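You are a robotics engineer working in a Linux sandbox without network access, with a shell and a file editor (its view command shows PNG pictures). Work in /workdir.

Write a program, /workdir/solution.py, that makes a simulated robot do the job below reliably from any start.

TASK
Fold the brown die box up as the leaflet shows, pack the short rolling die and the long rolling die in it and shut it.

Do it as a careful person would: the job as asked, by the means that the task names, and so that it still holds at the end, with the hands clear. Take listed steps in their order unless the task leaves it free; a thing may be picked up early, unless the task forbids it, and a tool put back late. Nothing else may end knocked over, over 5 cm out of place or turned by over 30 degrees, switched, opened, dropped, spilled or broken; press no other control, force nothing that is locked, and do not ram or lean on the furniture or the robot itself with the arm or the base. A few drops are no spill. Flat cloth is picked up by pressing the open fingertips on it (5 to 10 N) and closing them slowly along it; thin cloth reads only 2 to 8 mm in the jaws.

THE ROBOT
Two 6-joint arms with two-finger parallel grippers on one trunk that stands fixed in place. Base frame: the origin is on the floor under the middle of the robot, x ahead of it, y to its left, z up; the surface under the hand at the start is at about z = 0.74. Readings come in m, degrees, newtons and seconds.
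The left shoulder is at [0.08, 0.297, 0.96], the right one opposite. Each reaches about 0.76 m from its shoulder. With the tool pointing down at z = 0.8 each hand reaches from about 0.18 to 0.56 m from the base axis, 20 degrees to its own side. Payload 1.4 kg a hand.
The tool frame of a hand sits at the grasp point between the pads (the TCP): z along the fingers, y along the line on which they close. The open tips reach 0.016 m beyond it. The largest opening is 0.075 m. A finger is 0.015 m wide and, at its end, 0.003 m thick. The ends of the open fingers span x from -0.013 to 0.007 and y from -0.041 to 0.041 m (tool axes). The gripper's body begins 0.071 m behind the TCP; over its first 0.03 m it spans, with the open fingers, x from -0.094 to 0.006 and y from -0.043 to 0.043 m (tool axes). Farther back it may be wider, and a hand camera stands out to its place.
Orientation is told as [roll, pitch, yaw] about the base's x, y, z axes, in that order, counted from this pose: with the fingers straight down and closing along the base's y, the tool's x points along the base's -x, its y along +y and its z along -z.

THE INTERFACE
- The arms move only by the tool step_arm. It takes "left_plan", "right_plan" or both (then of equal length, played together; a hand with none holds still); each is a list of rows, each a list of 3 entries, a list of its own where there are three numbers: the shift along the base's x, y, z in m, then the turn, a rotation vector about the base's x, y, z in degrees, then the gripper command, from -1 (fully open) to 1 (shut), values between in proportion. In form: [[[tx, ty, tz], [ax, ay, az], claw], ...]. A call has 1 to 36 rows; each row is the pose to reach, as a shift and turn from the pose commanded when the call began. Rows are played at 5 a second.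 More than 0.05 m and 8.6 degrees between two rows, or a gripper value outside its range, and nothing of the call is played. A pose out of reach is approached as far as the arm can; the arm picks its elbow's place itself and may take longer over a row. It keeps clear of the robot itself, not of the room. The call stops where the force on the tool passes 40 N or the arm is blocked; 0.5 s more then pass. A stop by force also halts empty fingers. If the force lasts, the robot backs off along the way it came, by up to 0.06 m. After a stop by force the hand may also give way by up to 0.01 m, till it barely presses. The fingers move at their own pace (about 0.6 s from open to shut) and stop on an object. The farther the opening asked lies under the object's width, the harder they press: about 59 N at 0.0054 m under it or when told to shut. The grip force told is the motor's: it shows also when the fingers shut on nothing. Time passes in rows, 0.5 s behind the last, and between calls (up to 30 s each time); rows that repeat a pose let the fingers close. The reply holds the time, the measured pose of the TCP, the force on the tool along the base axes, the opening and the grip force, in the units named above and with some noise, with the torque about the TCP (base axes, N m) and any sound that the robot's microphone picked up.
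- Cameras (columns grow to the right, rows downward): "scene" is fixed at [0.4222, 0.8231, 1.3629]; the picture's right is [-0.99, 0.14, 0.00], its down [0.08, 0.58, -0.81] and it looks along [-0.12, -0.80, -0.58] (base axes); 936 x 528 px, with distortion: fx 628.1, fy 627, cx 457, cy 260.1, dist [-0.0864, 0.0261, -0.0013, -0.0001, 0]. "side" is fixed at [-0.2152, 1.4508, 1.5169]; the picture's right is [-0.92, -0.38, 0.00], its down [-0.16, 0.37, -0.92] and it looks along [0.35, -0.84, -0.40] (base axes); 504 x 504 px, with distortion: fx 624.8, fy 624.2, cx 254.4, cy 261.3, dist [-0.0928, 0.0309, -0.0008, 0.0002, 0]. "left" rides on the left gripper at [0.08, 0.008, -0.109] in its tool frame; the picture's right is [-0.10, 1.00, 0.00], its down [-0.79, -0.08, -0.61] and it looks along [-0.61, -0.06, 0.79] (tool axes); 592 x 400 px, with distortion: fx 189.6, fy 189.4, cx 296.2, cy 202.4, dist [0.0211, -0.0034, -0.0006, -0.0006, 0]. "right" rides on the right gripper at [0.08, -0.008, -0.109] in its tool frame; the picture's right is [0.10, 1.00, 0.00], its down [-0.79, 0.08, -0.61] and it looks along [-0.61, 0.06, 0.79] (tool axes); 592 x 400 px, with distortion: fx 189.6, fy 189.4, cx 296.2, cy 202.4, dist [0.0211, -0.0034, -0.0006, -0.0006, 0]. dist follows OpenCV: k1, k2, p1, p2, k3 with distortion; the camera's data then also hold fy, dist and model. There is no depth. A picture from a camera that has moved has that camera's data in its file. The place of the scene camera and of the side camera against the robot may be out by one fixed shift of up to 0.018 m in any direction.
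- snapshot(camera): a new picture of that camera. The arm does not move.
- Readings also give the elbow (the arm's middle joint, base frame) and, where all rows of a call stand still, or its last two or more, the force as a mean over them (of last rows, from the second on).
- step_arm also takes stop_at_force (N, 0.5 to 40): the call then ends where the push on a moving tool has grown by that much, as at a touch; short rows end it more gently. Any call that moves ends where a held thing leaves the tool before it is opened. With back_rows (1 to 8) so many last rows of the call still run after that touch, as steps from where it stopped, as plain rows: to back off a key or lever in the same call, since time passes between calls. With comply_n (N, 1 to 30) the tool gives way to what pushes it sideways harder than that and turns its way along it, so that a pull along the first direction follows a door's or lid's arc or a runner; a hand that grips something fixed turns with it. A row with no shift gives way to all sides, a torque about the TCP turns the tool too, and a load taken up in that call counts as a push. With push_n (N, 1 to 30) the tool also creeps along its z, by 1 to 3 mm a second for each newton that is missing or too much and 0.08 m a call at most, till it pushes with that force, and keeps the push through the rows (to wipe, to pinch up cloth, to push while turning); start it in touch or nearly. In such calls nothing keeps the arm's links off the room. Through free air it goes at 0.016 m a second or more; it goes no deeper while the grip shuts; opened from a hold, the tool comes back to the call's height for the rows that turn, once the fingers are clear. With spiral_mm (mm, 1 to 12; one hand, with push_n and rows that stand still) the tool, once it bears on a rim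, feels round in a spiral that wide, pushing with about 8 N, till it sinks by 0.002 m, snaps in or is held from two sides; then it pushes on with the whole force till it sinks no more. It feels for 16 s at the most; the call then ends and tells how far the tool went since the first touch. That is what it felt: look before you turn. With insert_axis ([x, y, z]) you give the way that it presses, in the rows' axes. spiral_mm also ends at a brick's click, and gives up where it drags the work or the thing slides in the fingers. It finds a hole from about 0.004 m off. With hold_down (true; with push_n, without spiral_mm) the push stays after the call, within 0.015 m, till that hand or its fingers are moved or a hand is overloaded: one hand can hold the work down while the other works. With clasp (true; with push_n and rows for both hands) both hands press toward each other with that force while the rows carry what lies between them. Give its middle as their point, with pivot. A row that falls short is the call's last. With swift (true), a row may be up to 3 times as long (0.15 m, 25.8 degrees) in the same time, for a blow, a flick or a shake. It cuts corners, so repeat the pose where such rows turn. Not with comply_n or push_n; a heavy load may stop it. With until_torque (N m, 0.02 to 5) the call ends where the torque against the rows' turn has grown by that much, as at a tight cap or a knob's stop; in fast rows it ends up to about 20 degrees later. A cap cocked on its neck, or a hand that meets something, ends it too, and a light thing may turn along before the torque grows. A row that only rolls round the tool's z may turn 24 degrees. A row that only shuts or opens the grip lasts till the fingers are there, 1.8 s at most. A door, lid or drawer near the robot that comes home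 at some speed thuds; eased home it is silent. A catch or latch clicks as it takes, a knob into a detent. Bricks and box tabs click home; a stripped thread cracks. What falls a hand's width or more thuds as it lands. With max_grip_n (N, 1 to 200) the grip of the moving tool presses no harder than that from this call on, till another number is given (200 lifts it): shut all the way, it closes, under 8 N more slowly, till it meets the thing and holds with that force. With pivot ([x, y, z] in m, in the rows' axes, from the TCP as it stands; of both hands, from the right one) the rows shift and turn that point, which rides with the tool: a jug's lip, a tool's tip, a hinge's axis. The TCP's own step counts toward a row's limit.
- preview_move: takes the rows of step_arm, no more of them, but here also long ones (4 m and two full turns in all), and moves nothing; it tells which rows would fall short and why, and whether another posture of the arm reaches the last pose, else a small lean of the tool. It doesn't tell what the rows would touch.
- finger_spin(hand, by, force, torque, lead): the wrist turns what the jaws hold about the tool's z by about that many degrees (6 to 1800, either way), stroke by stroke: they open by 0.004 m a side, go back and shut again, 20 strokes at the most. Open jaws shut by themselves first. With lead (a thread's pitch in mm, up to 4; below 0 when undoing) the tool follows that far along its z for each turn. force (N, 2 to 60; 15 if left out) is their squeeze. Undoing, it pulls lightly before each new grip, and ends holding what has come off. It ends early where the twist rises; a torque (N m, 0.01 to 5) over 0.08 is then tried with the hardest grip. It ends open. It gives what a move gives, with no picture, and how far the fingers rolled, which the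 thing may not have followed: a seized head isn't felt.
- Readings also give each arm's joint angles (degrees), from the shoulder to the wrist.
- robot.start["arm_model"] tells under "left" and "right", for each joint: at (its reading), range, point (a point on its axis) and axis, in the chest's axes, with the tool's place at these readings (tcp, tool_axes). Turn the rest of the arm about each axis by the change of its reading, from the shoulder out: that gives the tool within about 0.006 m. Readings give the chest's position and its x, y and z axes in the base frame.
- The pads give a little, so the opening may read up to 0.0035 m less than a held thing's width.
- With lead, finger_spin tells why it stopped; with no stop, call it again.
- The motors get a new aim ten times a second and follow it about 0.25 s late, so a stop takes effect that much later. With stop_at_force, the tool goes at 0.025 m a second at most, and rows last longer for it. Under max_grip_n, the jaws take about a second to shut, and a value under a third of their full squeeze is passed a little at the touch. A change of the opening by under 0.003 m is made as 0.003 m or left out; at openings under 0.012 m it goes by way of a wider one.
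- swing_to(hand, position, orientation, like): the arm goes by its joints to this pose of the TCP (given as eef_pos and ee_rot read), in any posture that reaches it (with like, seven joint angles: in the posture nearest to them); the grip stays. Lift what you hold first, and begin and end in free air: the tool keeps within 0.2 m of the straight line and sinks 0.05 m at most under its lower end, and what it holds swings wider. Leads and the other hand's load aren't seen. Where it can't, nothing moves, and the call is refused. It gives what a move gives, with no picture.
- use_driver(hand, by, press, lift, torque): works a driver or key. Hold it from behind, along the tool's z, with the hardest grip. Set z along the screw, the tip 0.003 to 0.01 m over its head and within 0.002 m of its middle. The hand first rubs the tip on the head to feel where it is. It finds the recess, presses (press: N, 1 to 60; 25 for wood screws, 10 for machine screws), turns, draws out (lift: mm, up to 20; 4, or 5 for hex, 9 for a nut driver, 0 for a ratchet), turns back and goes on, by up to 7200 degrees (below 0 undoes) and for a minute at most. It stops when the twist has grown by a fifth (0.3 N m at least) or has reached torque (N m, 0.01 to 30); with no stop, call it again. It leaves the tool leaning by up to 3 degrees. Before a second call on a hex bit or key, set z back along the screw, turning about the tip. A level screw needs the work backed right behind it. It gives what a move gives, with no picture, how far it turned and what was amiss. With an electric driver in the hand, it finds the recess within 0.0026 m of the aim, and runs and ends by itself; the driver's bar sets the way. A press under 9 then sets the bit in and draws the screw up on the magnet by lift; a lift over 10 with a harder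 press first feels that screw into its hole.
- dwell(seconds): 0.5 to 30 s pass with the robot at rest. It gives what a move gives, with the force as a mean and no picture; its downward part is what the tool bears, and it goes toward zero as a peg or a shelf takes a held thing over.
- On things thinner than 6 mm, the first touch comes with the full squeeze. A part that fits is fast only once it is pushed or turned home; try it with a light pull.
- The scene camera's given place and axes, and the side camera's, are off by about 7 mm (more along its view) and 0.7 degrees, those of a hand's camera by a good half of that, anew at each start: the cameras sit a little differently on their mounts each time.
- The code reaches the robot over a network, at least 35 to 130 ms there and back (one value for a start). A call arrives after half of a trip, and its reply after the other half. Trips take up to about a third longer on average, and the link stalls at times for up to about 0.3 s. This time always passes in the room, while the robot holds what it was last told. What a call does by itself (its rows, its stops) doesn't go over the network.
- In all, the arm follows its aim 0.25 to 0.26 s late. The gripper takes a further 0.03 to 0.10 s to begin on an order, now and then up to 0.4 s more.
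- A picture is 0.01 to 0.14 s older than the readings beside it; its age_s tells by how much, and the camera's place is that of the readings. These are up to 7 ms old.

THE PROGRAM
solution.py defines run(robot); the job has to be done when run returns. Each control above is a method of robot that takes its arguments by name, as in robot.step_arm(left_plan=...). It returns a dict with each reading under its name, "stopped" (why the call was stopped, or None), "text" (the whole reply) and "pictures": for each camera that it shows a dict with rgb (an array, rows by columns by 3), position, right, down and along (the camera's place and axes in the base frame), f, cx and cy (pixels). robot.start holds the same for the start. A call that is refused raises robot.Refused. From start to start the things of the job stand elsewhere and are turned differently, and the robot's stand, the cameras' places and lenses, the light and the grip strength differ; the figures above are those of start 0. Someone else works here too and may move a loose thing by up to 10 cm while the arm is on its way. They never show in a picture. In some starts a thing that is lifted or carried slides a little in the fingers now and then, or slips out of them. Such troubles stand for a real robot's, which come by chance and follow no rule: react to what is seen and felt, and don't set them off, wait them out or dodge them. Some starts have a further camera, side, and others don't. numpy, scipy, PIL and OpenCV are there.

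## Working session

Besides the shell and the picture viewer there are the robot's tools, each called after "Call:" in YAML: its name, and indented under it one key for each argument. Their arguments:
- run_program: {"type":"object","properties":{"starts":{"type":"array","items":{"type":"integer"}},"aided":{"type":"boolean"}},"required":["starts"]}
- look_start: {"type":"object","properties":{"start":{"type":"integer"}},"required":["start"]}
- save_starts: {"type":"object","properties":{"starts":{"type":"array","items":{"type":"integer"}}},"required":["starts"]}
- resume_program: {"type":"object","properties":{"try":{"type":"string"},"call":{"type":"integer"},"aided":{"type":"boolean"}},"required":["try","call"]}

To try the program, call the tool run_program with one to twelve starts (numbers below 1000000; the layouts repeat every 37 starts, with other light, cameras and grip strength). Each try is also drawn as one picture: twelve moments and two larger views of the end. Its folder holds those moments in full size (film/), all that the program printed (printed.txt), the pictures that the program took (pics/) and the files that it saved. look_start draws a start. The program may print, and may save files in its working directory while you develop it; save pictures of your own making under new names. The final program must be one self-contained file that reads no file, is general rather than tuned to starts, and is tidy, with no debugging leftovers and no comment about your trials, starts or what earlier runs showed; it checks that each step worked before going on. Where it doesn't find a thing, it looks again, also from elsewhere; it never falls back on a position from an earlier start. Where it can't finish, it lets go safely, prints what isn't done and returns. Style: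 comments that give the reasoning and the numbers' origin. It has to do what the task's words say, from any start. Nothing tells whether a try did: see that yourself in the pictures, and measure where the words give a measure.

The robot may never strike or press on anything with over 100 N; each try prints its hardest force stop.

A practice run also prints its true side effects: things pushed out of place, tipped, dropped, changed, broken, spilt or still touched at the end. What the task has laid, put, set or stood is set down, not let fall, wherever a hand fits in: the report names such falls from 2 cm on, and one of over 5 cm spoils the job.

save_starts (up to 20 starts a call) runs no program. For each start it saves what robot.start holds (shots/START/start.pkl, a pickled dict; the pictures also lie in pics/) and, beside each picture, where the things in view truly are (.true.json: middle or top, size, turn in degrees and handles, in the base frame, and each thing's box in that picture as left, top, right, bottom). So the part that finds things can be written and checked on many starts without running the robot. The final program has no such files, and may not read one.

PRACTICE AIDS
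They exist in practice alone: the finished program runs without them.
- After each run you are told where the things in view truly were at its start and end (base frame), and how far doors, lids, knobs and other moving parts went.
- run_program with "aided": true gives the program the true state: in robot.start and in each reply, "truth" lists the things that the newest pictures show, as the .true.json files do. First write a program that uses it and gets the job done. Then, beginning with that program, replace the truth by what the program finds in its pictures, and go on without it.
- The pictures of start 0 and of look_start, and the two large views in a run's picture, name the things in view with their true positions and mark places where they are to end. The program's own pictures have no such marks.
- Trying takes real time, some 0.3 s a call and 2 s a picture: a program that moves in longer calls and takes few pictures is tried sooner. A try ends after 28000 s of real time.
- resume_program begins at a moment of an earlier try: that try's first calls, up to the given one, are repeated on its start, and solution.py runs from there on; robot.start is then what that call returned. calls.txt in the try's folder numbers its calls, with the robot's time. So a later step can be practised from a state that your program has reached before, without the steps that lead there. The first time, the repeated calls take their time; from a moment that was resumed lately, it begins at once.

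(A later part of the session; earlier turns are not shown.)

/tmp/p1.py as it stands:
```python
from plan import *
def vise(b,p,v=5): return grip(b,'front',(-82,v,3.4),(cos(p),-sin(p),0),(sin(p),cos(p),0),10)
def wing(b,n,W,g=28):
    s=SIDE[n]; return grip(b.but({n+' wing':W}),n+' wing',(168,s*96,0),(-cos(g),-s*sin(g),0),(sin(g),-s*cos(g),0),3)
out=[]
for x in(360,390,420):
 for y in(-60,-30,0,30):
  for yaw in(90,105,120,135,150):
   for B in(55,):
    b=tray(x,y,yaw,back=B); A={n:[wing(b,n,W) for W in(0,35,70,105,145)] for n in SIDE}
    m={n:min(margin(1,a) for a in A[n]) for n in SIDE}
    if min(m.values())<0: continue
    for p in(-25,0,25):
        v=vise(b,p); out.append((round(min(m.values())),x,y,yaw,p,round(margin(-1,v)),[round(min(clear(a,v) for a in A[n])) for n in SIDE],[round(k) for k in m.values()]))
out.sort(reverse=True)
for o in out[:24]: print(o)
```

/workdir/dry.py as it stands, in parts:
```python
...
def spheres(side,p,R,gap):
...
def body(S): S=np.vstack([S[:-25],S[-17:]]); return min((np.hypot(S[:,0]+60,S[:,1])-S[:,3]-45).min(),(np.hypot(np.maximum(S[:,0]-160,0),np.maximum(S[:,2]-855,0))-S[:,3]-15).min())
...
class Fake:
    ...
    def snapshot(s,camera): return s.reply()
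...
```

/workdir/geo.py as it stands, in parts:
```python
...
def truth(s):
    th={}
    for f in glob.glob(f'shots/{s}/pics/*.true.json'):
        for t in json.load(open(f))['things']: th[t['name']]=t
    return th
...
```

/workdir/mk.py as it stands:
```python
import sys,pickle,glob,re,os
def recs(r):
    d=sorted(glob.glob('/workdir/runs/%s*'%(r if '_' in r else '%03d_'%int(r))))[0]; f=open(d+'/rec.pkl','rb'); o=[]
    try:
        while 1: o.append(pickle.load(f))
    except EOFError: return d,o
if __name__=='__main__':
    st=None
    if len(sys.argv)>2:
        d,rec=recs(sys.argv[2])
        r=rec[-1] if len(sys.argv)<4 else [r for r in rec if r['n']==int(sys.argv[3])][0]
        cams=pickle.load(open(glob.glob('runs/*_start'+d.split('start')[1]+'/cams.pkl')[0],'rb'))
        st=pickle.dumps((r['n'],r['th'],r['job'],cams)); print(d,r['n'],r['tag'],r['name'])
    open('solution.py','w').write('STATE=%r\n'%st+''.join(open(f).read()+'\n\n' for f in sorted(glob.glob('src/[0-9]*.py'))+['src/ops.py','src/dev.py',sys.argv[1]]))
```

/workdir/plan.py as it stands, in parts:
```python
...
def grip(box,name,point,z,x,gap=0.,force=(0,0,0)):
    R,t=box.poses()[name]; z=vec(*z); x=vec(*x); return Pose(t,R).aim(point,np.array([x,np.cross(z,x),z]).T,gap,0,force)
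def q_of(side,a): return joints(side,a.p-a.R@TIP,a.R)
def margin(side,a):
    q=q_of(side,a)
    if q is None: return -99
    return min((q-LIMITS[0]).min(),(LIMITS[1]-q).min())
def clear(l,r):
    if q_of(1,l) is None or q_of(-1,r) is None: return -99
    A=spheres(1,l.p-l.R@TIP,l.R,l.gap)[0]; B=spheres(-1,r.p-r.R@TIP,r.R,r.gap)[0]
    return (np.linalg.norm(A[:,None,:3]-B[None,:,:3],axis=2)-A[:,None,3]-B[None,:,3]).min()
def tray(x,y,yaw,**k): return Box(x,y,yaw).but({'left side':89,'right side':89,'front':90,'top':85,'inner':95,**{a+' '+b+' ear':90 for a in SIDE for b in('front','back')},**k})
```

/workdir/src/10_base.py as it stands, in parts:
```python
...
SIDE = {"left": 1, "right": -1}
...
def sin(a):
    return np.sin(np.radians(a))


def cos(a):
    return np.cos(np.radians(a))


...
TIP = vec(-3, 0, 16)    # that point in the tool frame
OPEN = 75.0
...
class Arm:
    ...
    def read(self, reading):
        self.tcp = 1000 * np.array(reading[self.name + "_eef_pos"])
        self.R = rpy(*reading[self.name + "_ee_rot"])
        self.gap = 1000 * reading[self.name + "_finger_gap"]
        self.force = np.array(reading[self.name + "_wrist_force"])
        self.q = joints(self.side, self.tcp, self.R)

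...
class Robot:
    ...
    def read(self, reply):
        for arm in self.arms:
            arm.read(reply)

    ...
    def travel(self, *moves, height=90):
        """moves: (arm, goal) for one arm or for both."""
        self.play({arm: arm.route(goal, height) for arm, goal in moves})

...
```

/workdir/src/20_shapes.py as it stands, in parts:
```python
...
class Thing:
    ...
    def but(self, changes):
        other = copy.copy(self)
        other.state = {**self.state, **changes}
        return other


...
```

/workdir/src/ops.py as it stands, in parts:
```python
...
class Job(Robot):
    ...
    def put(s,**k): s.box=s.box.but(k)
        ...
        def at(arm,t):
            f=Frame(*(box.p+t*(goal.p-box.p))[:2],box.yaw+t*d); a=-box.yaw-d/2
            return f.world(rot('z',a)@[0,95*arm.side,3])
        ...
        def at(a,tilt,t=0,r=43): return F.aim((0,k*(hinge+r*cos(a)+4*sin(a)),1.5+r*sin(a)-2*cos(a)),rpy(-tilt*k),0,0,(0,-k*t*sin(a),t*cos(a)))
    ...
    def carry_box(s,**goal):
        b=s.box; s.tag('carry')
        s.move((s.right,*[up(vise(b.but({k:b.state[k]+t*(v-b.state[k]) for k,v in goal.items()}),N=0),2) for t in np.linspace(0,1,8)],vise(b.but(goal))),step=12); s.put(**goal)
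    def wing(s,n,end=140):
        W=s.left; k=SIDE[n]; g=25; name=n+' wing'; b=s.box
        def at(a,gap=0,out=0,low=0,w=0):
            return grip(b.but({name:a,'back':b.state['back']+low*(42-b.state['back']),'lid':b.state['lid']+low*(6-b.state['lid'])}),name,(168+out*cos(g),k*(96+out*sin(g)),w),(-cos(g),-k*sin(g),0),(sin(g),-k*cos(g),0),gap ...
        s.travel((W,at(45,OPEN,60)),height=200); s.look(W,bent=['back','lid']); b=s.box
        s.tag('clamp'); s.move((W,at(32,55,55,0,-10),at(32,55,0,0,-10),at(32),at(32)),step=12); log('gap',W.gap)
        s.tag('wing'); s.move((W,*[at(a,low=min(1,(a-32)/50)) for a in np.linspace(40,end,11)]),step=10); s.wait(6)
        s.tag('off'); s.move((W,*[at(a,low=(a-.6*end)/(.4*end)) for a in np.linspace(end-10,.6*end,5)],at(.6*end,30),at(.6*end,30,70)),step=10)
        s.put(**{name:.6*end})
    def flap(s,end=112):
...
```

```bash
cd /workdir; cat src/30_sight.py src/40_eyes.py
```

```text
# --------------------------------------------------------------------- sight

class Picture:
    """One picture, sorted by colour into table, card and the rest."""

    def __init__(self, data):
        self.p = 1000 * np.array(data["position"])
        self.C = np.array([data["right"], data["down"], data["along"]]).T
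        self.K = np.array([[data["f"], 0, data["cx"]], [0, data.get("fy", data["f"]), data["cy"]], [0, 0, 1]])
        self.dist = np.array(data.get("dist", np.zeros(5)), float)
        self.arm = self.q = self.plan = None
        rgb = data["rgb"].astype(np.float32)
        self.light = cv2.GaussianBlur(rgb[..., 1], (0, 0), 0.5)
        # Zero on card and on its dark cut edges alike, and linear, so that blur does not shift an edge.
        self.green = cv2.GaussianBlur(rgb[..., 1] - 0.87 * rgb[..., 0], (0, 0), 0.7)
        r, g, b = np.moveaxis(cv2.GaussianBlur(rgb, (0, 0), 0.9) + 1, 2, 0)
        hue, warmth = (g - r) / (g + r), (g - b) / (g + b)
        # The table's hue is about 0.2, that of grey things 0 and that of card -0.07; card lacks blue.
        self.table = ((hue > 0.1) & (warmth > -0.02) & (g > 30)).astype(np.float32)
        self.card = ((hue < -0.02) & (hue > -0.2) & (warmth > 0.06) & (warmth < 0.3) & (g > 40)).astype(np.float32)

    def project(self, points, pose=None):
        p, C = pose or (self.p, self.C)
        d = (points - p) @ C
        x, y = np.moveaxis(np.clip(d[..., :2] / np.maximum(d[..., 2:], 1e-3), -2.2, 2.2), -1, 0)
        k1, k2, p1, p2, _ = self.dist
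        r2 = x * x + y * y
        k = 1 + r2 * (k1 + r2 * k2)
        return np.stack([x * k + 2 * p1 * x * y + p2 * (r2 + 2 * x * x),
                         y * k + 2 * p2 * x * y + p1 * (r2 + 2 * y * y)], -1) * self.K.diagonal()[:2] + self.K[:2, 2]

    @staticmethod
    def sample(layer, pixels):
        return map_coordinates(layer, [pixels[..., 1], pixels[..., 0]], order=1, cval=0.0)

    def shadow(self, points):
        """Where the sight lines through these points meet the table."""
        drop = np.maximum(self.p[2] - points[..., 2:], 10)
        return self.p[:2] + (points[..., :2] - self.p[:2]) * (self.p[2] - TABLE) / drop

    def outline(self, thing, spacing=4.0):
        """Points where the thing should stand out against the table, as weights of its corners, and
        for each a direction along its edge that has the table on the right."""
        solids = thing.solids()
        corners = np.vstack(solids)
        flat = self.shadow(corners)
        starts = np.cumsum([0] + [len(s) for s in solids])
        rings = [a + cv2.convexHull(flat[a:b].astype(np.float32), returnPoints=False).ravel()
                 for a, b in zip(starts, starts[1:])]
        first, second = np.concatenate(rings), np.concatenate([np.roll(ring, -1) for ring in rings])
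        along = flat[second] - flat[first]
        out = along[:, ::-1] * [1, -1] / (np.linalg.norm(along, axis=1)[:, None] + 1e-9)
        counts = (np.linalg.norm(corners[second] - corners[first], axis=1) / spacing - 0.7).astype(int)
        edge = np.repeat(np.arange(len(first)), counts)
        t = np.concatenate([(np.arange(n) + 0.9) / (n + 0.8) for n in counts])
        weights = np.eye(len(corners))[first[edge]] * (1 - t)[:, None] + np.eye(len(corners))[second[edge]] * t[:, None]
        points, keep = weights @ corners, True
        for beyond in 0.3, 3, 6:
            probe = self.shadow(points) + beyond * out[edge]
            depth = probe @ out.T - (flat[first] * out).sum(1)
            keep &= np.maximum.reduceat(depth, np.cumsum([0] + [len(r) for r in rings[:-1]]), axis=1).min(1) > 0
        keep &= (points[:, 2] < self.p[2] - 30) & ((points - self.p) @ self.C[:, 2] > 40)
        return weights[keep], (corners[second] - corners[first])[edge][keep]

    def edges(self, thing, reach):
        """Look up to `reach` pixels across the outline for the step into green.
        Gives corner weights, edge normals and the edge's pixels."""
        weights, along = self.outline(thing)
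        points = weights @ np.vstack(thing.solids())
        pixels = self.project(points)
        tangent = self.project(points + 0.01 * along) - pixels
        normal = tangent[:, ::-1] * [-1, 1] / (np.linalg.norm(tangent, axis=1)[:, None] + 1e-9)
        offsets = np.arange(-reach - 1, reach + 1.1, 0.5)
        profile = self.sample(self.green, pixels[:, None] + offsets[:, None] * normal[:, None])
        slope = profile[:, 2:] - profile[:, :-2]
        i, k = np.arange(len(points)), slope[:, 1:-1].argmax(1) + 1
        a, b, c = slope[i, k - 1], slope[i, k], slope[i, k + 1]
        found = pixels + normal * (offsets[k + 1] + 0.25 * np.clip((a - c) / (a - 2 * b + c - 1e-9), -1, 1))[:, None]
        inside = ((pixels > 6) & (pixels < np.array(self.green.shape[::-1]) - 6)).all(1)
        good = (inside & (b >= np.maximum(a, c)) & (b > 0.15 * self.sample(self.green, found + 3 * normal))
                & (self.sample(self.table, found + 2.5 * normal) > 0.7) & (self.sample(self.table, found + 4 * normal) > 0.7))
        inner = [found - d * normal for d in (2, 3.5, 5, 7)]
        if isinstance(thing, Box):
            good &= np.max([self.sample(self.card, p) for p in inner], axis=0) > 0.7
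        else:
            good &= self.sample(self.table, inner[0]) < 0.3
        return weights[good], normal[good], found[good]

    def from_above(self):
        """Card, table and what is neither, as they fall on the grid over the table."""
        if self.plan is None:
            pixels = self.project(GRID).astype(np.float32)
            pixels[(GRID - self.p) @ self.C[:, 2] < 20] = -9
            self.plan = [cv2.remap(layer, pixels, None, cv2.INTER_LINEAR) for layer in
                         (self.card, self.table, 1 - self.card - self.table)]
        return self.plan

    def stencil(self, thing):
        """The grid cells that the thing hides from this camera."""
        mask = np.zeros(GRID.shape[:2], np.uint8)
        for solid in thing.solids():
            cells = np.clip((self.shadow(solid) - GRID[0, 0, :2]) / CELL, -999, 999)
            cv2.fillConvexPoly(mask, cv2.convexHull((16 * cells).astype(np.int32)), 1, shift=4)
        return mask

    def score(self, thing):
        card, table, _ = self.from_above()
        return float(((card - table) * self.stencil(thing)).sum())

    def tip_error(self):
        """Where the camera truly sits against the open fingertips, less where it is told to; None if unclear."""
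        p, C = self.arm.mount
        tips, seen = vec((5, -39, 16), (5, 39, 16)), []    # the corners that the camera sees as their points
        across, down = np.arange(-14, 14, 0.25), np.arange(-14, 20, 0.25)
        for x, y in self.project(tips, (p, C)):
            patch = self.sample(self.light, np.stack(np.meshgrid(x + across, y + down), -1))
            finger, ground = np.percentile(patch[-24:], 15), np.percentile(patch[:48], 30)
            _, blobs = cv2.connectedComponents((patch < (finger + ground) / 2).astype(np.uint8))
            if ground < 1.5 * finger or not blobs[-1].any():
                return None
            mask = blobs == np.bincount(blobs[-1][blobs[-1] > 0]).argmax()
            top = np.argmax(mask.sum(1) >= 4)
            if not 0 < top < len(down) - 8:
                return None
            seen.append((x + across[mask[top + 8]].mean(), y + down[top]))
        best = least_squares(lambda e: (self.project(tips, (p + e, C)) - seen).ravel(), np.zeros(3))
        return best.x if abs(best.fun).max() < 1.5 else None


CELL = 2.5
GRID = np.stack(np.broadcast_arrays(np.arange(-50, 1000, CELL), np.arange(-650, 750, CELL)[:, None], TABLE), -1)


def search(pictures, box, yaws, reach):
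    """The place within `reach` mm, and the turn, at which the box covers the most card and the least table."""
    best, n = (-np.inf, box), int(reach / CELL)
    maps = [np.pad(card - table, n) for card, table, _ in (picture.from_above() for picture in pictures)]
    for yaw in yaws:
        trial, scores = box.but({"yaw": yaw}), 0
        for picture, plan in zip(pictures, maps):
            mask = picture.stencil(trial).astype(np.float32)
            x, y, w, h = cv2.boundingRect(mask.astype(np.uint8))
            if w:
                scores = scores + cv2.matchTemplate(plan[y:y + h + 2 * n, x:x + w + 2 * n], mask[y:y + h, x:x + w],
                                                    cv2.TM_CCORR)
        _, score, _, (i, j) = cv2.minMaxLoc(scores)
        if score > best[0]:
            best = score, trial.but({"x": box.state["x"] + CELL * (i - n), "y": box.state["y"] + CELL * (j - n)})
    return best[1]


Fit = namedtuple("Fit", "thing doubt points share weight")
NOISE = 0.8     # pixels for each edge point: four times their scatter, since neighbours err together


def fit(pictures, thing, spread, slack, reaches=(10, 6, 4, 2, 2)):
    """Lay the thing's outline on the pictures' edges.

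    spread: the entries of its state that may change, and by about how much. slack: how far each camera
    may be off (mm, degrees); the pictures' poses are corrected. The result holds the thing, the doubt
    left in those entries, the number of edge points that fit, their share of those found, and the
    information matrix."""
    names, n = list(spread), len(spread)
    prior = np.r_[list(spread.values()), np.tile(np.repeat(slack, 3), len(pictures))]
    starts = [(picture.p, picture.C) for picture in pictures]

    def unpack(x):
        return (thing.but({name: thing.state[name] + e for name, e in zip(names, x)}),
                [displaced(start, e) for start, e in zip(starts, x[n:].reshape(-1, 6))])

    def misses(x):
        trial, poses = unpack(x)
        corners = np.vstack(trial.solids())
        return np.concatenate([((picture.project(weights @ corners, pose) - found) * normal).sum(1)
                               for picture, pose, (weights, normal, found) in zip(pictures, poses, edges)])

    x = np.zeros(len(prior))
    for reach in reaches:
        edges = [picture.edges(unpack(x)[0], reach) for picture in pictures]
        miss = misses(x)
        J = np.stack([(misses(x + 1e-3 * e) - miss) * 1e3 for e in np.eye(len(x))], 1)
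        step, weight = 0, np.ones(len(miss))
        for _ in range(6):
            H = J.T * weight @ J / NOISE ** 2 + np.diag(prior ** -2.0)
            step = -np.linalg.solve(H, J.T * weight @ miss / NOISE ** 2 + x / prior ** 2)
            weight = 1 / (1 + (4 * (miss + J @ step) / reach) ** 2)
        x = x + step
        for picture, pose in zip(pictures, unpack(x)[1]):
            picture.p, picture.C = pose
    close = abs(misses(x)) < 0.9
    return Fit(unpack(x)[0], dict(zip(names, np.sqrt(np.linalg.inv(H).diagonal()))), close.sum(),
               close.sum() / max(len(close), 1), H)


FOCUS = 150.0   # a camera's error is told for the point this far ahead of it: about where the fingertips are


def displaced(pose, error):
    p, C = pose
    turned = turn(error[3:]) @ C
    return p + error[:3] + FOCUS * (C - turned)[:, 2], turned


def displacement(pose, other):
    return np.r_[other[0] - pose[0] + FOCUS * (other[1] - pose[1])[:, 2], rotvec(other[1] @ pose[1].T)]
# ---------------------------------------------------------------------- eyes

Sighting = namedtuple("Sighting", "arm q pose weight place")


class Eyes:
    """Takes pictures, and uses the flat blank as a target to learn how the arms and cameras truly sit."""

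    def __init__(self, robot):
        self.robot = robot
        self.scene = np.zeros(6)    # the scene camera's error
        self.told = Picture(robot.link.start["pictures"]["scene"])
        self.told = self.told.p, self.told.C
        self.sightings = []         # camera poses in the blank's frame
        self.places = []            # where the blank lay for them: x, y, yaw

    def take(self, arm=None):
        """A picture from this arm's camera, else from the scene camera."""
        name = arm.name if arm else "scene"
        picture = Picture(self.robot.link.snapshot(camera=name)["pictures"][name])
        if arm:
            R = picture.C @ arm.mount[1].T
            picture.arm, picture.q = arm, arm.settled(joints(arm.side, picture.p - R @ arm.mount[0], R))
            arm.nudge = np.zeros(3)
        picture.p, picture.C = self.pose(arm, picture.q)
        return picture

    def pose(self, arm, q):
        return arm.camera(q) if arm else displaced(self.told, self.scene)

    def sight(self, picture, blank):
        """Note the camera's pose against the flat blank; False if the blank is not clearly seen."""
        arm = picture.arm
        error = picture.tip_error() if arm and arm.gap > OPEN - 1 else None
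        if error is not None:
            arm.tip_errors.append(error)
        seen = search([picture], blank, blank.state["yaw"] + vec(-4, 0, 4), 40)
        result = fit([picture], seen, {}, (15, 4), (16, 10, 6, 4, 3, 2, 2))
        if result.points < 90 or result.share < 0.85:
            return False
        frame = seen.frame
        back = np.kron(np.eye(2), frame.R)
        self.sightings.append(Sighting(arm, picture.q, (frame.local(picture.p), frame.R.T @ picture.C),
                                       back.T @ result.weight @ back, len(self.places) - 1))
        return True

    def calibrate(self):
        """Find the joint zeros, shifts and skews that explain all sightings; gives the blank's last place."""
        arms = self.robot.arms
        whiten = []
        for s in self.sightings:
            # Besides the picture's own doubt, a hand is about 1.2 mm and 0.2 degrees off from pose to pose.
            scatter = np.repeat((1.2, 0.2) if s.arm else (0.2, 0.02), 3)
            whiten.append(np.linalg.inv(np.linalg.cholesky(np.linalg.inv(s.weight) + np.diag(scatter ** 2))))

        def misses(x):
            self.scene, self.places = x[24:30], list(x[30:].reshape(-1, 3))
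            out = [self.scene / np.repeat((12, 0.7), 3)]
            for arm, e in zip(arms, x[:24].reshape(2, 12)):
                arm.zero, arm.shift, arm.skew, arm.nudge = e[:6], e[6:9], e[9:], np.zeros(3)
                # The errors in the sizes that the robot's description gives: degrees in the wrist, yet only
                # some millimetres at the hand.
                home = joints(arm.side, vec(350, 250 * arm.side, 900), rpy())
                out += [arm.zero / vec(1, 1, 1, 2.5, 2.5, 2.5), arm.skew / 0.4,
                        (chain(arm.side, home + arm.zero)[2] + arm.shift - chain(arm.side, home)[2]) / 5]
            for s, W in zip(self.sightings, whiten):
                frame, (p, C) = Frame(*self.places[s.place]), self.pose(s.arm, s.q)
                out.append(W @ displacement(s.pose, (frame.local(p), frame.R.T @ C)))
            return np.concatenate(out)

        x = np.concatenate([np.r_[arm.zero, arm.shift, arm.skew] for arm in arms] + [self.scene] + self.places)
        best = least_squares(misses, x + 1e-3, loss="soft_l1", f_scale=2, x_scale="jac", ftol=1e-4)
        misses(best.x)
        return Box(*self.places[-1])
```

```bash
cd /workdir; cat dry.py plan.py lib.py last.sh mont.py src/e7.py src/e8.py; ls runs | tail -20; ls start0 start0/pics
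```

```text
"""dry run of solution.py on an ideal robot: reach, row limits, arm-to-arm clearance"""
import numpy as np,pickle,os,sys,copy
from geo import truth
src=open('solution.py').read(); th0=truth(22); st0=pickle.load(open('shots/22/start.pkl','rb'))
os.makedirs('/tmp/dry',exist_ok=True); os.chdir('/tmp/dry')
G={'__name__':'sol'}; exec(compile(src,'solution.py','exec'),G)
from scipy.spatial.transform import Rotation as Ro
def seg(a,b,r,n): return [(*(np.array(a)+t*(np.array(b)-a)),r) for t in np.linspace(0,1,n)]
def hand(gap):
    s=seg([-44,0,-166],[-44,0,-110],33,4)+seg([80,0,-109],[80,0,-109],22,1)+seg([0,0,-140],[70,0,-115],8,5)
    for x in (-79,-55,-33,-9): s+=seg([x,-30,-86],[x,30,-86],17,4)
    for f in (-1,1):
        for d,x0,t in ((3,-9,3),(12,-17,5),(25,-28,7),(38,-38,10),(50,-49,14),(65,-65,19)): s+=seg([2-t/4,f*(gap+t)/2,16-d],[x0,f*(gap+t)/2,16-d],t/2+1,2+d//10)
    return np.array(s)
def spheres(side,p,R,gap):
    q=G['joints'](side,p,R); pts,ax=G['chain'](side,q)[:2]; h=hand(gap); h[:,:3]=h[:,:3]@R.T+p
    return np.vstack([h,seg(pts[1],pts[2],38,8),seg(pts[2],pts[3],35,9),seg(pts[3],pts[4],36,4),seg(pts[4],pts[4]+68*ax[4],32,4)]),q
def body(S): S=np.vstack([S[:-25],S[-17:]]); return min((np.hypot(S[:,0]+60,S[:,1])-S[:,3]-45).min(),(np.hypot(np.maximum(S[:,0]-160,0),np.maximum(S[:,2]-855,0))-S[:,3]-15).min())
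def part(k,n): return 'wrist' if k<4 else 'cam' if k<10 else 'body' if k<26 else 'finger' if k<n-25 else 'upper' if k<n-17 else 'fore' if k<n-8 else 'link' if k<n-4 else 'motor'
class Fake:
    class Refused(Exception): pass
    def __init__(s):
        s.th=copy.deepcopy(th0); s.t=0; s.c={h:[np.array(st0[h+'_eef_pos'])*1000,G['rpy'](*st0[h+'_ee_rot']),75] for h in('left','right')}
        if G['STATE']:
            n,s.th,arms,_=pickle.loads(G['STATE'])
            for d in pickle.loads(arms)['arms']: s.c[d['name']]=[*d['command'],max(d['aim'][2],0)]
        s.start=s.reply()
    def setbox(s,f): s.th['brown die box']={**s.th['brown die box'],'centre':[f.p[0]/1000,f.p[1]/1000,.741],'yaw':f.yaw-90}
    def reply(s,text=''):
        r=dict(stopped=None,text=text,truth=list(s.th.values()),pictures=st0['pictures'],t=s.t)
        for h,(p,R,g) in s.c.items():
            r[h+'_eef_pos']=p/1000; r[h+'_ee_rot']=Ro.from_matrix(R@np.diag([-1.,1,-1])).as_euler('xyz',degrees=True); r[h+'_finger_gap']=g/1000; r[h+'_wrist_force']=np.zeros(3); r[h+'_gripper_force']=0
        return r
    def step_arm(s,**k):
        c0=dict(s.c); plans={h:k[h+'_plan'] for h in s.c if h+'_plan' in k}; cl=1e9; mg=1e9; low=1e9
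        for i in range(len(list(plans.values())[0])):
            for h,pl in plans.items():
                t,a,g=pl[i]; n=[c0[h][0]+np.array(t)*1000,G['turn'](a)@c0[h][1],37.5*(1-g)]
                if np.linalg.norm(n[0]-s.c[h][0])>50 or np.linalg.norm(G['rotvec'](n[1]@s.c[h][1].T))>8.6: print('ROW TOO LONG',i,h,np.linalg.norm(n[0]-s.c[h][0]),np.linalg.norm(G['rotvec'](n[1]@s.c[h][1].T)))
                s.c[h]=n
            (A,qa),(B,qb)=spheres(1,*s.c['left']),spheres(-1,*s.c['right'])
            D=np.linalg.norm(A[:,None,:3]-B[None,:,:3],axis=2)-A[:,None,3]-B[None,:,3]
            if D.min()<cl: cl=D.min(); who='/'.join(part(k,len(A)) for k in np.unravel_index(D.argmin(),D.shape))+'@%d'%i
            for S in A,B:
                d=body(S)
                if d<cl: cl=d; who='BODY'
            for h,q in(('left',qa),('right',qb)):
                if h in plans: mg=min(mg,(q-G['LIMITS'][0]).min(),(G['LIMITS'][1]-q).min())
        s.t+=.2*(i+1)+.6; return s.reply('clear %d margin %d %s T%d'%(cl,mg,who,s.t))
    def dwell(s,seconds): s.t+=seconds; return s.reply()
    def snapshot(s,camera): return s.reply()
try: G['run'](Fake())
finally:
    import re; l='- -'
    for l in open('log.txt'):
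        m=re.search(r'clear (-?\d+) margin (-?\d+)',l)
        if m and(len(sys.argv)>1 or int(m[1])<25 or int(m[2])<8): print(' '.join(l.split()[:2]),l[m.start():].strip())
    print('last:',l.split()[:2],l.split()[-1])
from lib import *
_d=open('dry.py').read(); G=globals(); exec(_d[_d.index('def seg'):_d.index('class Fake')])
def grip(box,name,point,z,x,gap=0.,force=(0,0,0)):
    R,t=box.poses()[name]; z=vec(*z); x=vec(*x); return Pose(t,R).aim(point,np.array([x,np.cross(z,x),z]).T,gap,0,force)
def q_of(side,a): return joints(side,a.p-a.R@TIP,a.R)
def margin(side,a):
    q=q_of(side,a)
    if q is None: return -99
    return min((q-LIMITS[0]).min(),(LIMITS[1]-q).min())
def clear(l,r):
    if q_of(1,l) is None or q_of(-1,r) is None: return -99
    A=spheres(1,l.p-l.R@TIP,l.R,l.gap)[0]; B=spheres(-1,r.p-r.R@TIP,r.R,r.gap)[0]
    return (np.linalg.norm(A[:,None,:3]-B[None,:,:3],axis=2)-A[:,None,3]-B[None,:,3]).min()
def tray(x,y,yaw,**k): return Box(x,y,yaw).but({'left side':89,'right side':89,'front':90,'top':85,'inner':95,**{a+' '+b+' ear':90 for a in SIDE for b in('front','back')},**k})
import glob,pickle,sys
exec(''.join(open(f).read()+'\n' for f in sorted(glob.glob('/workdir/src/[0-9]*.py'))))
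SH={'left side':'Ls','right side':'Rs','left front ear':'Lf','right front ear':'Rf','left back ear':'Lb','right back ear':'Rb','front wall':'F','wall top':'T','inner wall':'I','back wall':'B','lid':'Lid','left lid wing':'Lw','right lid wing':'Rw','lid flap':'Fl'}
MINE={k:k.replace('lid ','').replace(' wall','').replace('wall ','') for k in SH}
import mk
def recs(r):
    d,o=mk.recs(r)
    for e in o:
        if 'pic' in e:
            f=glob.glob(d+'/pics/*_%s.png'%e['cam']); k=[x for x in o if x.get('cam')==e['cam']].index(e) if 0 else [x['n'] for x in o if x.get('cam')==e['cam']].index(e['n'])
            f=[x for x in sorted(f) if '/000_' not in x]; f=f[len(f)-sum(x.get('cam')==e['cam'] for x in o):]
            e['file']=f[k]; e['pic']['rgb']=cv2.imread(f[k])[...,::-1].copy()
    return o
def truebox(th):
    b=th['brown die box']; B=Box(b['centre'][0]*1000,b['centre'][1]*1000,b['yaw']+90)
    return B.but({m:th['brown die box '+k]['now'] for k,m in MINE.items() if 'brown die box '+k in th})
def draw(data,P,thing,S=2,reach=2):
    im=cv2.resize(data['rgb'][...,::-1].copy(),None,fx=S,fy=S,interpolation=cv2.INTER_CUBIC)
    w,_=P.outline(thing)
    for x in P.project(w@np.vstack(thing.solids())): cv2.circle(im,tuple(((x+.5)*S-.5).round().astype(int).tolist()),1,(0,0,255),-1)
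    for x in P.edges(thing,reach)[2]: cv2.circle(im,tuple(((x+.5)*S-.5).round().astype(int).tolist()),1,(255,255,0),-1)
    return im
R=$(ls -d runs/*$2* | tail -1); echo $R; tail -${1:-200} $R/log.txt | grep -v '^[0-9]* \. [-lr0-9, ]*$'; grep -A40 Traceback $R/printed.txt | tail -3
import sys,cv2,numpy as np
# usage: mont.py out cols scale file[:x0,y0,x1,y1] ...
out,cols,sc=sys.argv[1],int(sys.argv[2]),float(sys.argv[3]); ims=[]
for a in sys.argv[4:]:
    f,*c=a.split(':'); im=cv2.imread(f)
    if c: x0,y0,x1,y1=map(int,c[0].split(',')); im=im[y0:y1,x0:x1]
    im=cv2.resize(im,None,fx=sc,fy=sc,interpolation=cv2.INTER_CUBIC if sc>1 else cv2.INTER_AREA)
    cv2.putText(im,f.split('/')[-1][:-4],(4,14),0,.5,(0,255,255),1); ims.append(im)
h=max(i.shape[0] for i in ims);w=max(i.shape[1] for i in ims)
W=np.zeros((h*((len(ims)+cols-1)//cols),w*cols,3),'u1')
for k,i in enumerate(ims): W[k//cols*h:k//cols*h+i.shape[0],k%cols*w:k%cols*w+i.shape[1]]=i
cv2.imwrite(out,W)
def run(robot):
    L,j=setup(robot)
    j.box=search([Picture(robot.start['pictures'][c]) for c in('scene','left','right')],Box(420,50,0),np.arange(0,360,6),300)
    j.survey([(-20,40,150,-15,-10,20),(0,0,120,0,-30,-75),(20,20,130,15,0,-25)])
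    for W,n in zip(j.arms,('short','long')):
        d=L.th[n+' rolling die']; j.travel((j.other(W),park(j.other(W)))); j.carry_die(W,Frame(d['centre'][0]*1000,d['centre'][1]*1000,d['yaw']),340,420*W.side)
    j.drag(Frame(395,40,0 if cos(j.box.state['yaw'])>0 else 180))
    j.survey([(0,90,110,-30,0,0),(-40,20,110,10,-15,-100),(-80,-30,130,0,-35,-45),(20,40,100,25,0,0)])
    j.side(j.left); j.side(j.right)
    j.swivel(Frame(390,0,90))
def go(L,j):
    j.put(x=390,y=0,yaw=90); W,H=j.right,j.left; F=j.box.frame.sub(0,0,-90)
    j.travel((W,F.aim((0,-90,120),rpy(0,-30,90),OPEN)),(H,up(press(F,-20,60,-25),110)))
    j.look(W,H,bent=['left side','right side']); F=j.box.frame.sub(0,0,-90); hold=press(F,-20,25,-25)
    j.move((H,up(hold,70))); j.tag('hold'); j.move((H,up(hold,10),up(hold,0),hold),step=12)
    j.ear(W,1); j.ear(W,-1)
    j.front(); L.snapshot(camera='scene'); L.snapshot(camera='right')
017_start22
018_start22
019_start22
020_start1
020_start15
020_start22
020_start26
021_start22
021_start26
022_start22
023_start22
024_start22
025_start22
026_start22
027_start22
028_start22
029_start22
030_start22
031_start22
032_start22
start0:
pics

start0/pics:
000_left.json
000_left.png
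000_right.json
000_right.png
000_scene.json
000_scene.png
000_side.json
000_side.png
```

```bash
cd /workdir; ls runs/032_start22 runs/032_start22/film; cat runs/032_start22/log.txt; cat p1.py | head -50
```

```text
runs/032_start22:
calls.txt
film
film.png
log.txt
pics
printed.txt
rec.pkl
solution.py

runs/032_start22/film:
00_352s.png
01_352s.png
02_375s.png
03_375s.png
04_375s.png
05_402s.png
06_402s.png
07_425s.png
08_425s.png
09_425s.png
10_445s.png
11_445s.png
132 . l-3,-1,-1 Ls=90 Rs=89 Lf=90 Rf=90 Lb=83 Rb=86 F=90 T=82 I=98 @=392,-5,0 d105 t0 short=347,418,0 y-179 long=344,-415,0 y0
133 tip l1,1,-1 r-1,-3,-3 g8 @=389,-8,6 d105 t6
134 under l-2,0,1 Lid=4 @=389,-8,7 d105 t6
135 raise l4,-4,7 r0,-4,-2 g8 Ls=89 Lb=89 Rb=89 T=83 B=86 Lid=20 @=390,-8,1 d105 t0
136 . B=87 @=391,-8,1 d105 t0
137 off l0,0,0 Lb=86 Rb=86 B=43 Lid=18 Fl=1 @=390,-8,0 d105 t0
138 carry r-1,-2,-2 g8 T=82 @=417,-15,1 d129 t0
139 . l42,90,56 @=418,-15,1 d129 t0
140 . l0,0,-2 
   look 157 0.95 err x+3 T+3 I-3 Lb+4 Rb+4 l[-0.0, 0.3, 0.9] r[-0.7, 2.9, 1.7]
142 clamp l-38,1,43 g40  left hand out of reach, approached as far as the arm can: row 2 (row 2: the arm would meet the robot's body; s
from plan import *
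def vise(b,p=18,v=5): return grip(b,'front',(-78,v,3.4),(cos(p),-sin(p),0),(sin(p),cos(p),0),10)
def wing(b,n,W,out=0,g=28):
    s=SIDE[n]; return grip(b.but({n+' wing':W}),n+' wing',(168+out*cos(g),s*(96+out*sin(g)),0),(-cos(g),-s*sin(g),0),(sin(g),-s*cos(g),0),3)
def near(a,gap=40): return body(spheres(1,a.p-a.R@TIP,a.R,gap)[0])
for g in 28,18:
  n='left'
  for x,y in((420,-20),(450,0),(470,30)):
    for yaw in(90,105,120):
      b=tray(x,y,yaw,back=45); b0=tray(x,y,yaw,back=43,lid=16); A=[wing(b0,n,0,45,g),wing(b0,n,0,0,g)]+[wing(b0,n,35,0,g)]+[wing(b,n,W,0,g) for W in(70,105,145)]+[wing(b,n,85,70,g)]
      v=vise(b); print(g,x,y,yaw,'m',[round(margin(1,a)) for a in A],'vise',round(margin(-1,v)),'clear',round(min(clear(a,v) for a in A)),'body',[round(near(a)) for a in A if q_of(1,a) is not None])
```

View /workdir/start0/pics/000_scene.png

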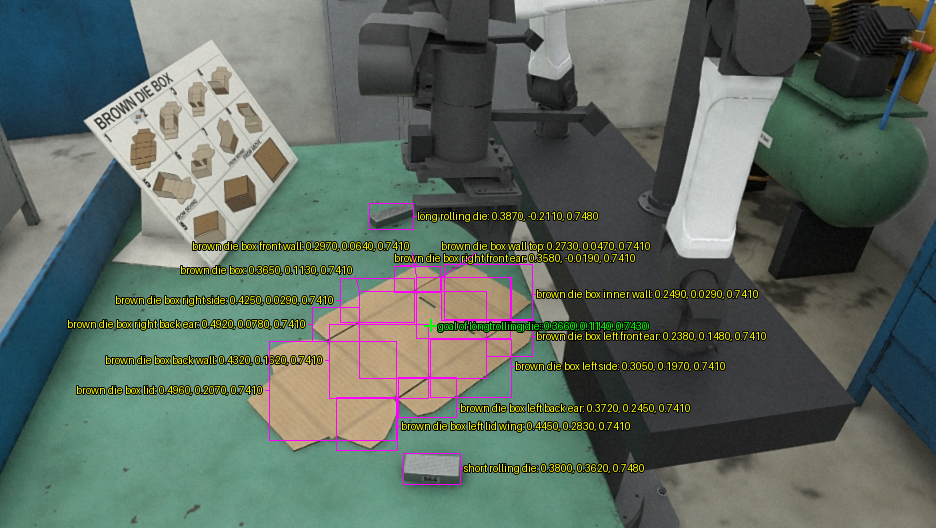

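```bash
cd /workdir; cat > p1.py <<'EOF'
from plan import *
def vise(b,p=18,v=5): return grip(b,'front',(-78,v,3.4),(cos(p),-sin(p),0),(sin(p),cos(p),0),10)
def wing(b,n,W,out=0,g=25,gap=3,w=0):
    s=SIDE[n]; return grip(b.but({n+' wing':W}),n+' wing',(168+out*cos(g),s*(96+out*sin(g)),w),(-cos(g),-s*sin(g),0),(sin(g),-s*cos(g),0),gap)
def near(a): return body(spheres(1,a.p-a.R@TIP,a.R,a.gap)[0]) if q_of(1,a) is not None else -99
for n in 'left','right':
 res=[]
 for g in 18,25,32:
  for x in (360,390,420,450,480):
   for y in (-60,-30,0,30):
    for yaw in(75,90,105,120,135):
      b=tray(x,y,yaw,back=42,lid=6); b0=tray(x,y,yaw,back=43,lid=16)
      A=[wing(b0,n,32,55,g,55,-10),wing(b0,n,32,0,g,55,-10)]+[wing(b,n,W,0,g) for W in(70,105,145)]+[wing(b,n,85,70,g,30)]
      v=vise(b); m=min(margin(1,a) for a in A)
      if m<3: continue
      mv=margin(-1,v); c=min(clear(a,v) for a in A); bd=min(near(a) for a in A)
      res.append((min(m*3,mv*3,c,bd),g,x,y,yaw,round(m),round(mv),round(c),round(bd)))
 res.sort(reverse=True); print(n); [print(r[1:]) for r in res[:12]]
EOF
python3 p1.py
```

```text
left
(18, 480, 30, 105, 27, 50, 92, 73)
(18, 480, 0, 105, 31, 54, 93, 73)
(18, 480, -30, 105, 35, 57, 93, 73)
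(18, 480, -60, 105, 39, 59, 93, 73)
(25, 480, 30, 105, 26, 50, 76, 65)
(25, 480, 0, 105, 28, 54, 77, 65)
(25, 480, -30, 105, 29, 57, 78, 65)
(25, 480, -60, 105, 30, 59, 78, 65)
(18, 480, 30, 120, 41, 48, 92, 63)
(18, 480, 0, 120, 47, 52, 87, 63)
(18, 480, -30, 120, 51, 55, 81, 63)
(18, 480, -60, 120, 51, 57, 76, 63)
right
(18, 480, -30, 135, 32, 50, 91, 156)
(18, 480, 0, 135, 31, 47, 91, 156)
(18, 480, -60, 135, 34, 53, 91, 156)
(18, 450, -30, 135, 37, 56, 91, 127)
(18, 420, -30, 135, 40, 61, 91, 99)
(18, 450, 30, 135, 33, 50, 91, 127)
(18, 450, 0, 135, 35, 53, 91, 127)
(18, 450, -60, 135, 38, 58, 91, 127)
(18, 420, 30, 135, 30, 56, 91, 99)
(18, 420, 0, 135, 35, 58, 91, 99)
(18, 420, -60, 135, 42, 62, 91, 99)
(18, 390, -60, 120, 29, 65, 91, 92)
```

```bash
cd /workdir; cat >> p1.py <<'EOF'
print()
for g in 18,25:
 for x,y,yaw in (420,30,105),(435,30,112),(450,30,112),(450,30,120),(435,30,120),(450,60,120),(420,30,120),(390,0,120),(390,0,135):
  o=[]
  for n in 'left','right':
      b=tray(x,y,yaw,back=42,lid=6); b0=tray(x,y,yaw,back=43,lid=16)
      A=[wing(b0,n,32,55,g,55,-10),wing(b0,n,32,0,g,55,-10)]+[wing(b,n,W,0,g) for W in(70,105,145)]+[wing(b,n,85,70,g,30)]
      v=vise(b); o.append([round(k) for k in(min(margin(1,a) for a in A),min(clear(a,v) for a in A),min(near(a) for a in A))])
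  print(g,x,y,yaw,o)
EOF
sed -i 's/^for n in .left.,.right.:$/for n in ():/' p1.py; python3 p1.py; python3 - <<'EOF'
import json,glob
from geo import truth
import numpy as np
for s in range(37):
    t=truth(s)
    o=[(k[:8],np.round(v.get('centre',[0]),2).tolist(),np.round(v.get('size',[0]),2).tolist(),round(v.get('yaw',0))) for k,v in t.items() if 'box' not in k and 'die' not in k]
    print(s,o)
EOF
```

```text
18 420 30 105 [[25, 87, 25], [-13, 70, 149]]
18 435 30 112 [[30, 93, 31], [3, 78, 149]]
18 450 30 112 [[32, 93, 43], [-6, 79, 164]]
18 450 30 120 [[37, 93, 40], [13, 88, 149]]
18 435 30 120 [[36, 93, 25], [17, 87, 134]]
18 450 60 120 [[32, 93, 40], [11, 85, 149]]
18 420 30 120 [[34, 93, 12], [19, 86, 120]]
18 390 0 120 [[38, 89, -8], [26, 87, 92]]
18 390 0 135 [[32, 72, -8], [30, 91, 72]]
25 420 30 105 [[27, 70, 19], [-99, -99, -99]]
25 435 30 112 [[33, 76, 24], [-99, -99, -99]]
25 450 30 112 [[35, 77, 35], [-99, -99, -99]]
25 450 30 120 [[42, 68, 33], [-6, 74, 147]]
25 435 30 120 [[40, 69, 23], [1, 73, 133]]
25 450 60 120 [[35, 73, 33], [-9, 71, 147]]
25 420 30 120 [[39, 70, 9], [6, 72, 118]]
25 390 0 120 [[44, 65, -15], [14, 73, 90]]
25 390 0 135 [[36, 50, -14], [31, 80, 73]]
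0 []
1 []
2 []
3 []
4 []
5 []
6 []
7 []
8 []
9 []
10 []
11 []
12 []
13 []
14 [('leaflet', [0.61, -0.42, 0.87], [0.42, 0.19, 0.26], -115)]
15 []
16 []
17 []
18 []
19 []
20 []
21 [('leaflet', [0.57, -0.37, 0.87], [0.42, 0.19, 0.26], -104)]
22 []
23 []
24 []
25 []
26 []
27 []
28 []
29 []
30 []
31 []
32 []
33 []
34 []
35 []
36 []
```

```bash
cd /workdir; python3 - <<'EOF'
s=open('src/ops.py').read()
s=s.replace("W=s.left; k=SIDE[n]; g=25; name","W=s.left; k=SIDE[n]; g=20; name").replace("s.travel((W,at(45,OPEN,60)),height=200); s.look","s.travel((W,at(32,55,55,0,-10)),height=200); s.look")
open('src/ops.py','w').write(s)
EOF
cat > src/e9.py <<'EOF'
def go(L,j):
    j.put(back=44,lid=16); j.carry_box(x=450,y=30,yaw=110); j.wing('left'); L.snapshot(camera='scene'); j.carry_box(x=410,y=20,yaw=125); j.wing('right'); L.snapshot(camera='scene'); j.carry_box(x=390,y=0,yaw=105); j.flap(); L.snapshot(camera='scene')
EOF
python3 mk.py src/e9.py 032_start22 137; python3 dry.py v
```

```text
/workdir/runs/032_start22 137 off step_arm
138 carry clear 25 margin 58 BODY T3
139 . clear 53 margin 21 BODY T11
140 . clear 51 margin 34 BODY T12
141 clamp clear 35 margin 31 BODY T15
142 wing clear 55 margin 36 BODY T20
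144 off clear 38 margin 34 body/link@9 T30
146 carry clear 48 margin 58 body/link@5 T33
147 . clear 69 margin 14 finger/link@3 T38
148 clamp clear 100 margin 28 finger/body@5 T41
149 wing clear 72 margin 31 body/motor@8 T46
151 off clear 33 margin 29 body/motor@10 T56
153 carry clear 58 margin 63 finger/motor@2 T59
154 . clear 65 margin 18 BODY T62
155 clamp clear 65 margin 38 BODY T65
156 flap clear 32 margin 27 motor/motor@19 T69
158 off clear 32 margin 8 motor/motor@0 T78
last: ['158', 'off'] T78
```

Call:
resume_program:
  try: "032_start22"
  call: 137
  aided: true

```text
start 22: the program ran to its end; ended at 512 s after 25 calls; force stops 0; side effects: die box front is still touched; die box inner is still touched; picture: runs/033_start22/film.png
truly, at the start (base frame, m): brown die box middle [0.362, -0.063, 0.741], turned -86.0 degrees; short rolling die middle [0.464, 0.232, 0.748], turned -105.0 degrees; brown die box inside top [0.364, -0.063, 0.743], turned -86.0 degrees; long rolling die middle [0.285, -0.327, 0.748], turned -23.0 degrees; brown die box left side middle [0.355, 0.04, 0.741], turned to -0.0 degrees (shut 90.0, open 0.0); brown die box left front ear middle [0.272, 0.033, 0.741], turned to -0.0 degrees (shut 90.0, open 0.0); brown die box left back ear middle [0.437, 0.046, 0.741], turned to 0.0 degrees (shut 90.0, open 0.0); brown die box front wall middle [0.279, -0.07, 0.741], turned to -0.0 degrees (shut 90.0, open 0.0); brown die box right front ear middle [0.288, -0.172, 0.741], turned to -0.0 degrees (shut 90.0, open 0.0); brown die box right side middle [0.37, -0.166, 0.741], turned to -0.0 degrees (shut 90.0, open 0.0); brown die box wall top middle [0.25, -0.072, 0.741], turned to -0.0 degrees (shut 90.0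, open 0.0); brown die box back wall middle [0.446, -0.057, 0.741], turned to -0.0 degrees (shut 90.0, open 0.0); brown die box left lid wing middle [0.519, 0.039, 0.741], turned to 0.0 degrees (shut 90.0, open 0.0); brown die box inner wall middle [0.22, -0.074, 0.741], turned to -0.0 degrees (shut 90.0, open 0.0); brown die box right back ear middle [0.453, -0.16, 0.741], turned to 0.0 degrees (shut 90.0, open 0.0); brown die box lid middle [0.523, -0.051, 0.741], turned to -0.0 degrees (shut 90.0, open 0.0)
truly, at the end (base frame, m): brown die box middle [0.387, -0.002, 0.741], turned 15.0 degrees; short rolling die middle [0.347, 0.418, 0.748], turned -179.0 degrees; brown die box inside top [0.386, 0.0, 0.743], turned 15.0 degrees; long rolling die middle [0.344, -0.415, 0.748], turned 0.0 degrees; brown die box inner wall middle [0.399, -0.05, 0.769], turned to 97.4 degrees (shut 90.0, open 0.0); brown die box front wall middle [0.401, -0.056, 0.768], turned to 90.4 degrees (shut 90.0, open 0.0); brown die box wall top middle [0.4, -0.053, 0.795], turned to 83.2 degrees (shut 90.0, open 0.0); brown die box left front ear middle [0.354, -0.065, 0.768], turned to 89.9 degrees (shut 90.0, open 0.0); brown die box right front ear middle [0.446, -0.041, 0.768], turned to 89.9 degrees (shut 90.0, open 0.0); brown die box left side middle [0.312, -0.021, 0.768], turned to 89.0 degrees (shut 90.0, open 0.0); brown die box lid flap middle [0.337, 0.183, 0.837], turned to 57.3 degrees (shut 90.0, open 0.0); brown die box right side middle [0.461, 0.018, 0.768], turned to 89.3 degrees (shut 90.0, open 0.0); brown die box left back ear middle [0.326, 0.041, 0.768], turned to 82.9 degrees (shut 90.0, open 0.0); brown die box right back ear middle [0.418, 0.064, 0.768],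 turned to 86.2 degrees (shut 90.0, open 0.0); brown die box back wall middle [0.365, 0.078, 0.749], turned to 17.0 degrees (shut 90.0, open 0.0); brown die box lid middle [0.348, 0.143, 0.786], turned to 17.6 degrees (shut 90.0, open 0.0)
truly, parts that move: brown die box left side turns from 90 (shut) to 0 (open) degrees: -0 at the start, -0 to 89.8 on the way, 89 at the end; brown die box left front ear turns from 90 (shut) to 0 (open) degrees: -0 at the start, -0 to 89.9 on the way, 89.9 at the end; brown die box left back ear turns from 90 (shut) to 0 (open) degrees: 0 at the start, 0 to 89.4 on the way, 82.9 at the end; brown die box front wall turns from 90 (shut) to 0 (open) degrees: -0 at the start, -0 to 90.4 on the way, 90.4 at the end; brown die box right front ear turns from 90 (shut) to 0 (open) degrees: -0 at the start, -0 to 89.9 on the way, 89.9 at the end; brown die box right side turns from 90 (shut) to 0 (open) degrees: -0 at the start, -0 to 89.4 on the way, 89.3 at the end; brown die box wall top turns from 90 (shut) to 0 (open) degrees: -0 at the start, -0 to 83.2 on the way, 83.2 at the end; brown die box back wall turns from 90 (shut) to 0 (open) degrees: -0 at the start, -0.5 to 86.6 on the way, 17 at the end
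```

```bash
cd /workdir; sh last.sh; ls runs/033_start22/pics; R=runs/033_start22/pics; python3 mont.py v/a.png 2 1.0 $(ls $R/*scene.png | tail -3 | sed 's/$/:150,50,750,450/') $(ls $R/*left.png | tail -1)
```

```text
runs/033_start22
138 carry r-1,-2,-2 g8 Ls=89 Rs=89 Lf=90 Rf=90 Lb=86 Rb=86 F=90 T=82 I=98 B=43 Lid=18 Fl=1 @=447,25,1 d111 t0 short=347,418,0 y-179 long=344,-415,0 y0
139 . l1,18,61 @=447,26,0 d111 t0
   look 129 0.98 err T+3 I-3 Fl-2 Lb+4 Rb+4 l[0.2, 0.2, 1.9] r[-0.7, 2.9, 1.7]
142 clamp l-1,0,-1 g2 Lw=32 @=447,26,1 d111 t0
gap 2.2
143 wing l2,0,-3 g2 Lb=85 B=38 Lid=10 Lw=138 @=446,26,1 d112 t0
145 off l-2,-1,1 Lb=86 B=43 Lw=81
147 carry r-1,2,-2 g8 Lid=16 @=407,18,0 d126 t0
   look 202 0.94 err x+2 y+2 T+3 I-3 B-2 Lid+2 Ls+2 Lb+4 Rb+4 l[0.0, 0.0, 2.2] r[-0.7, 2.9, 1.7]
150 clamp l0,1,1 g2 Rw=32 @=406,18,0 d127 t0
gap 1.9
151 wing l-5,1,-3 g2 B=34 Lid=13 Rw=138 @=407,19,1 d125 t0
153 off l-1,2,1 Lb=85 Lid=18 Rw=81
155 carry r-4,1,-3 g8 T=83 I=97 @=387,-3,0 d105 t0
156 . l1,-2,-2 B=37
   look 205 0.98 err x+2 y+3 F+2 T+2 I-2 Lid+2 Lw+7 Lb+5 Rs+2 Rb+4 l[0.0, 0.0, 2.4] r[-0.7, 2.9, 1.7]
158 clamp l-4,-1,-4 g2 Lid=17 Fl=2
gap 2.2
159 flap l-2,1,2 g2 Lb=83 Lid=18 Fl=100 @=387,-2,0 d104 t0
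160 . B=0
161 off l0,-1,0 B=17 Fl=57 @=387,-2,0 d105 t0
186_left.json
186_left.png
192_scene.json
192_scene.png
195_left.json
195_left.png
201_scene.json
201_scene.png
204_left.json
204_left.png
209_scene.json
209_scene.png
```

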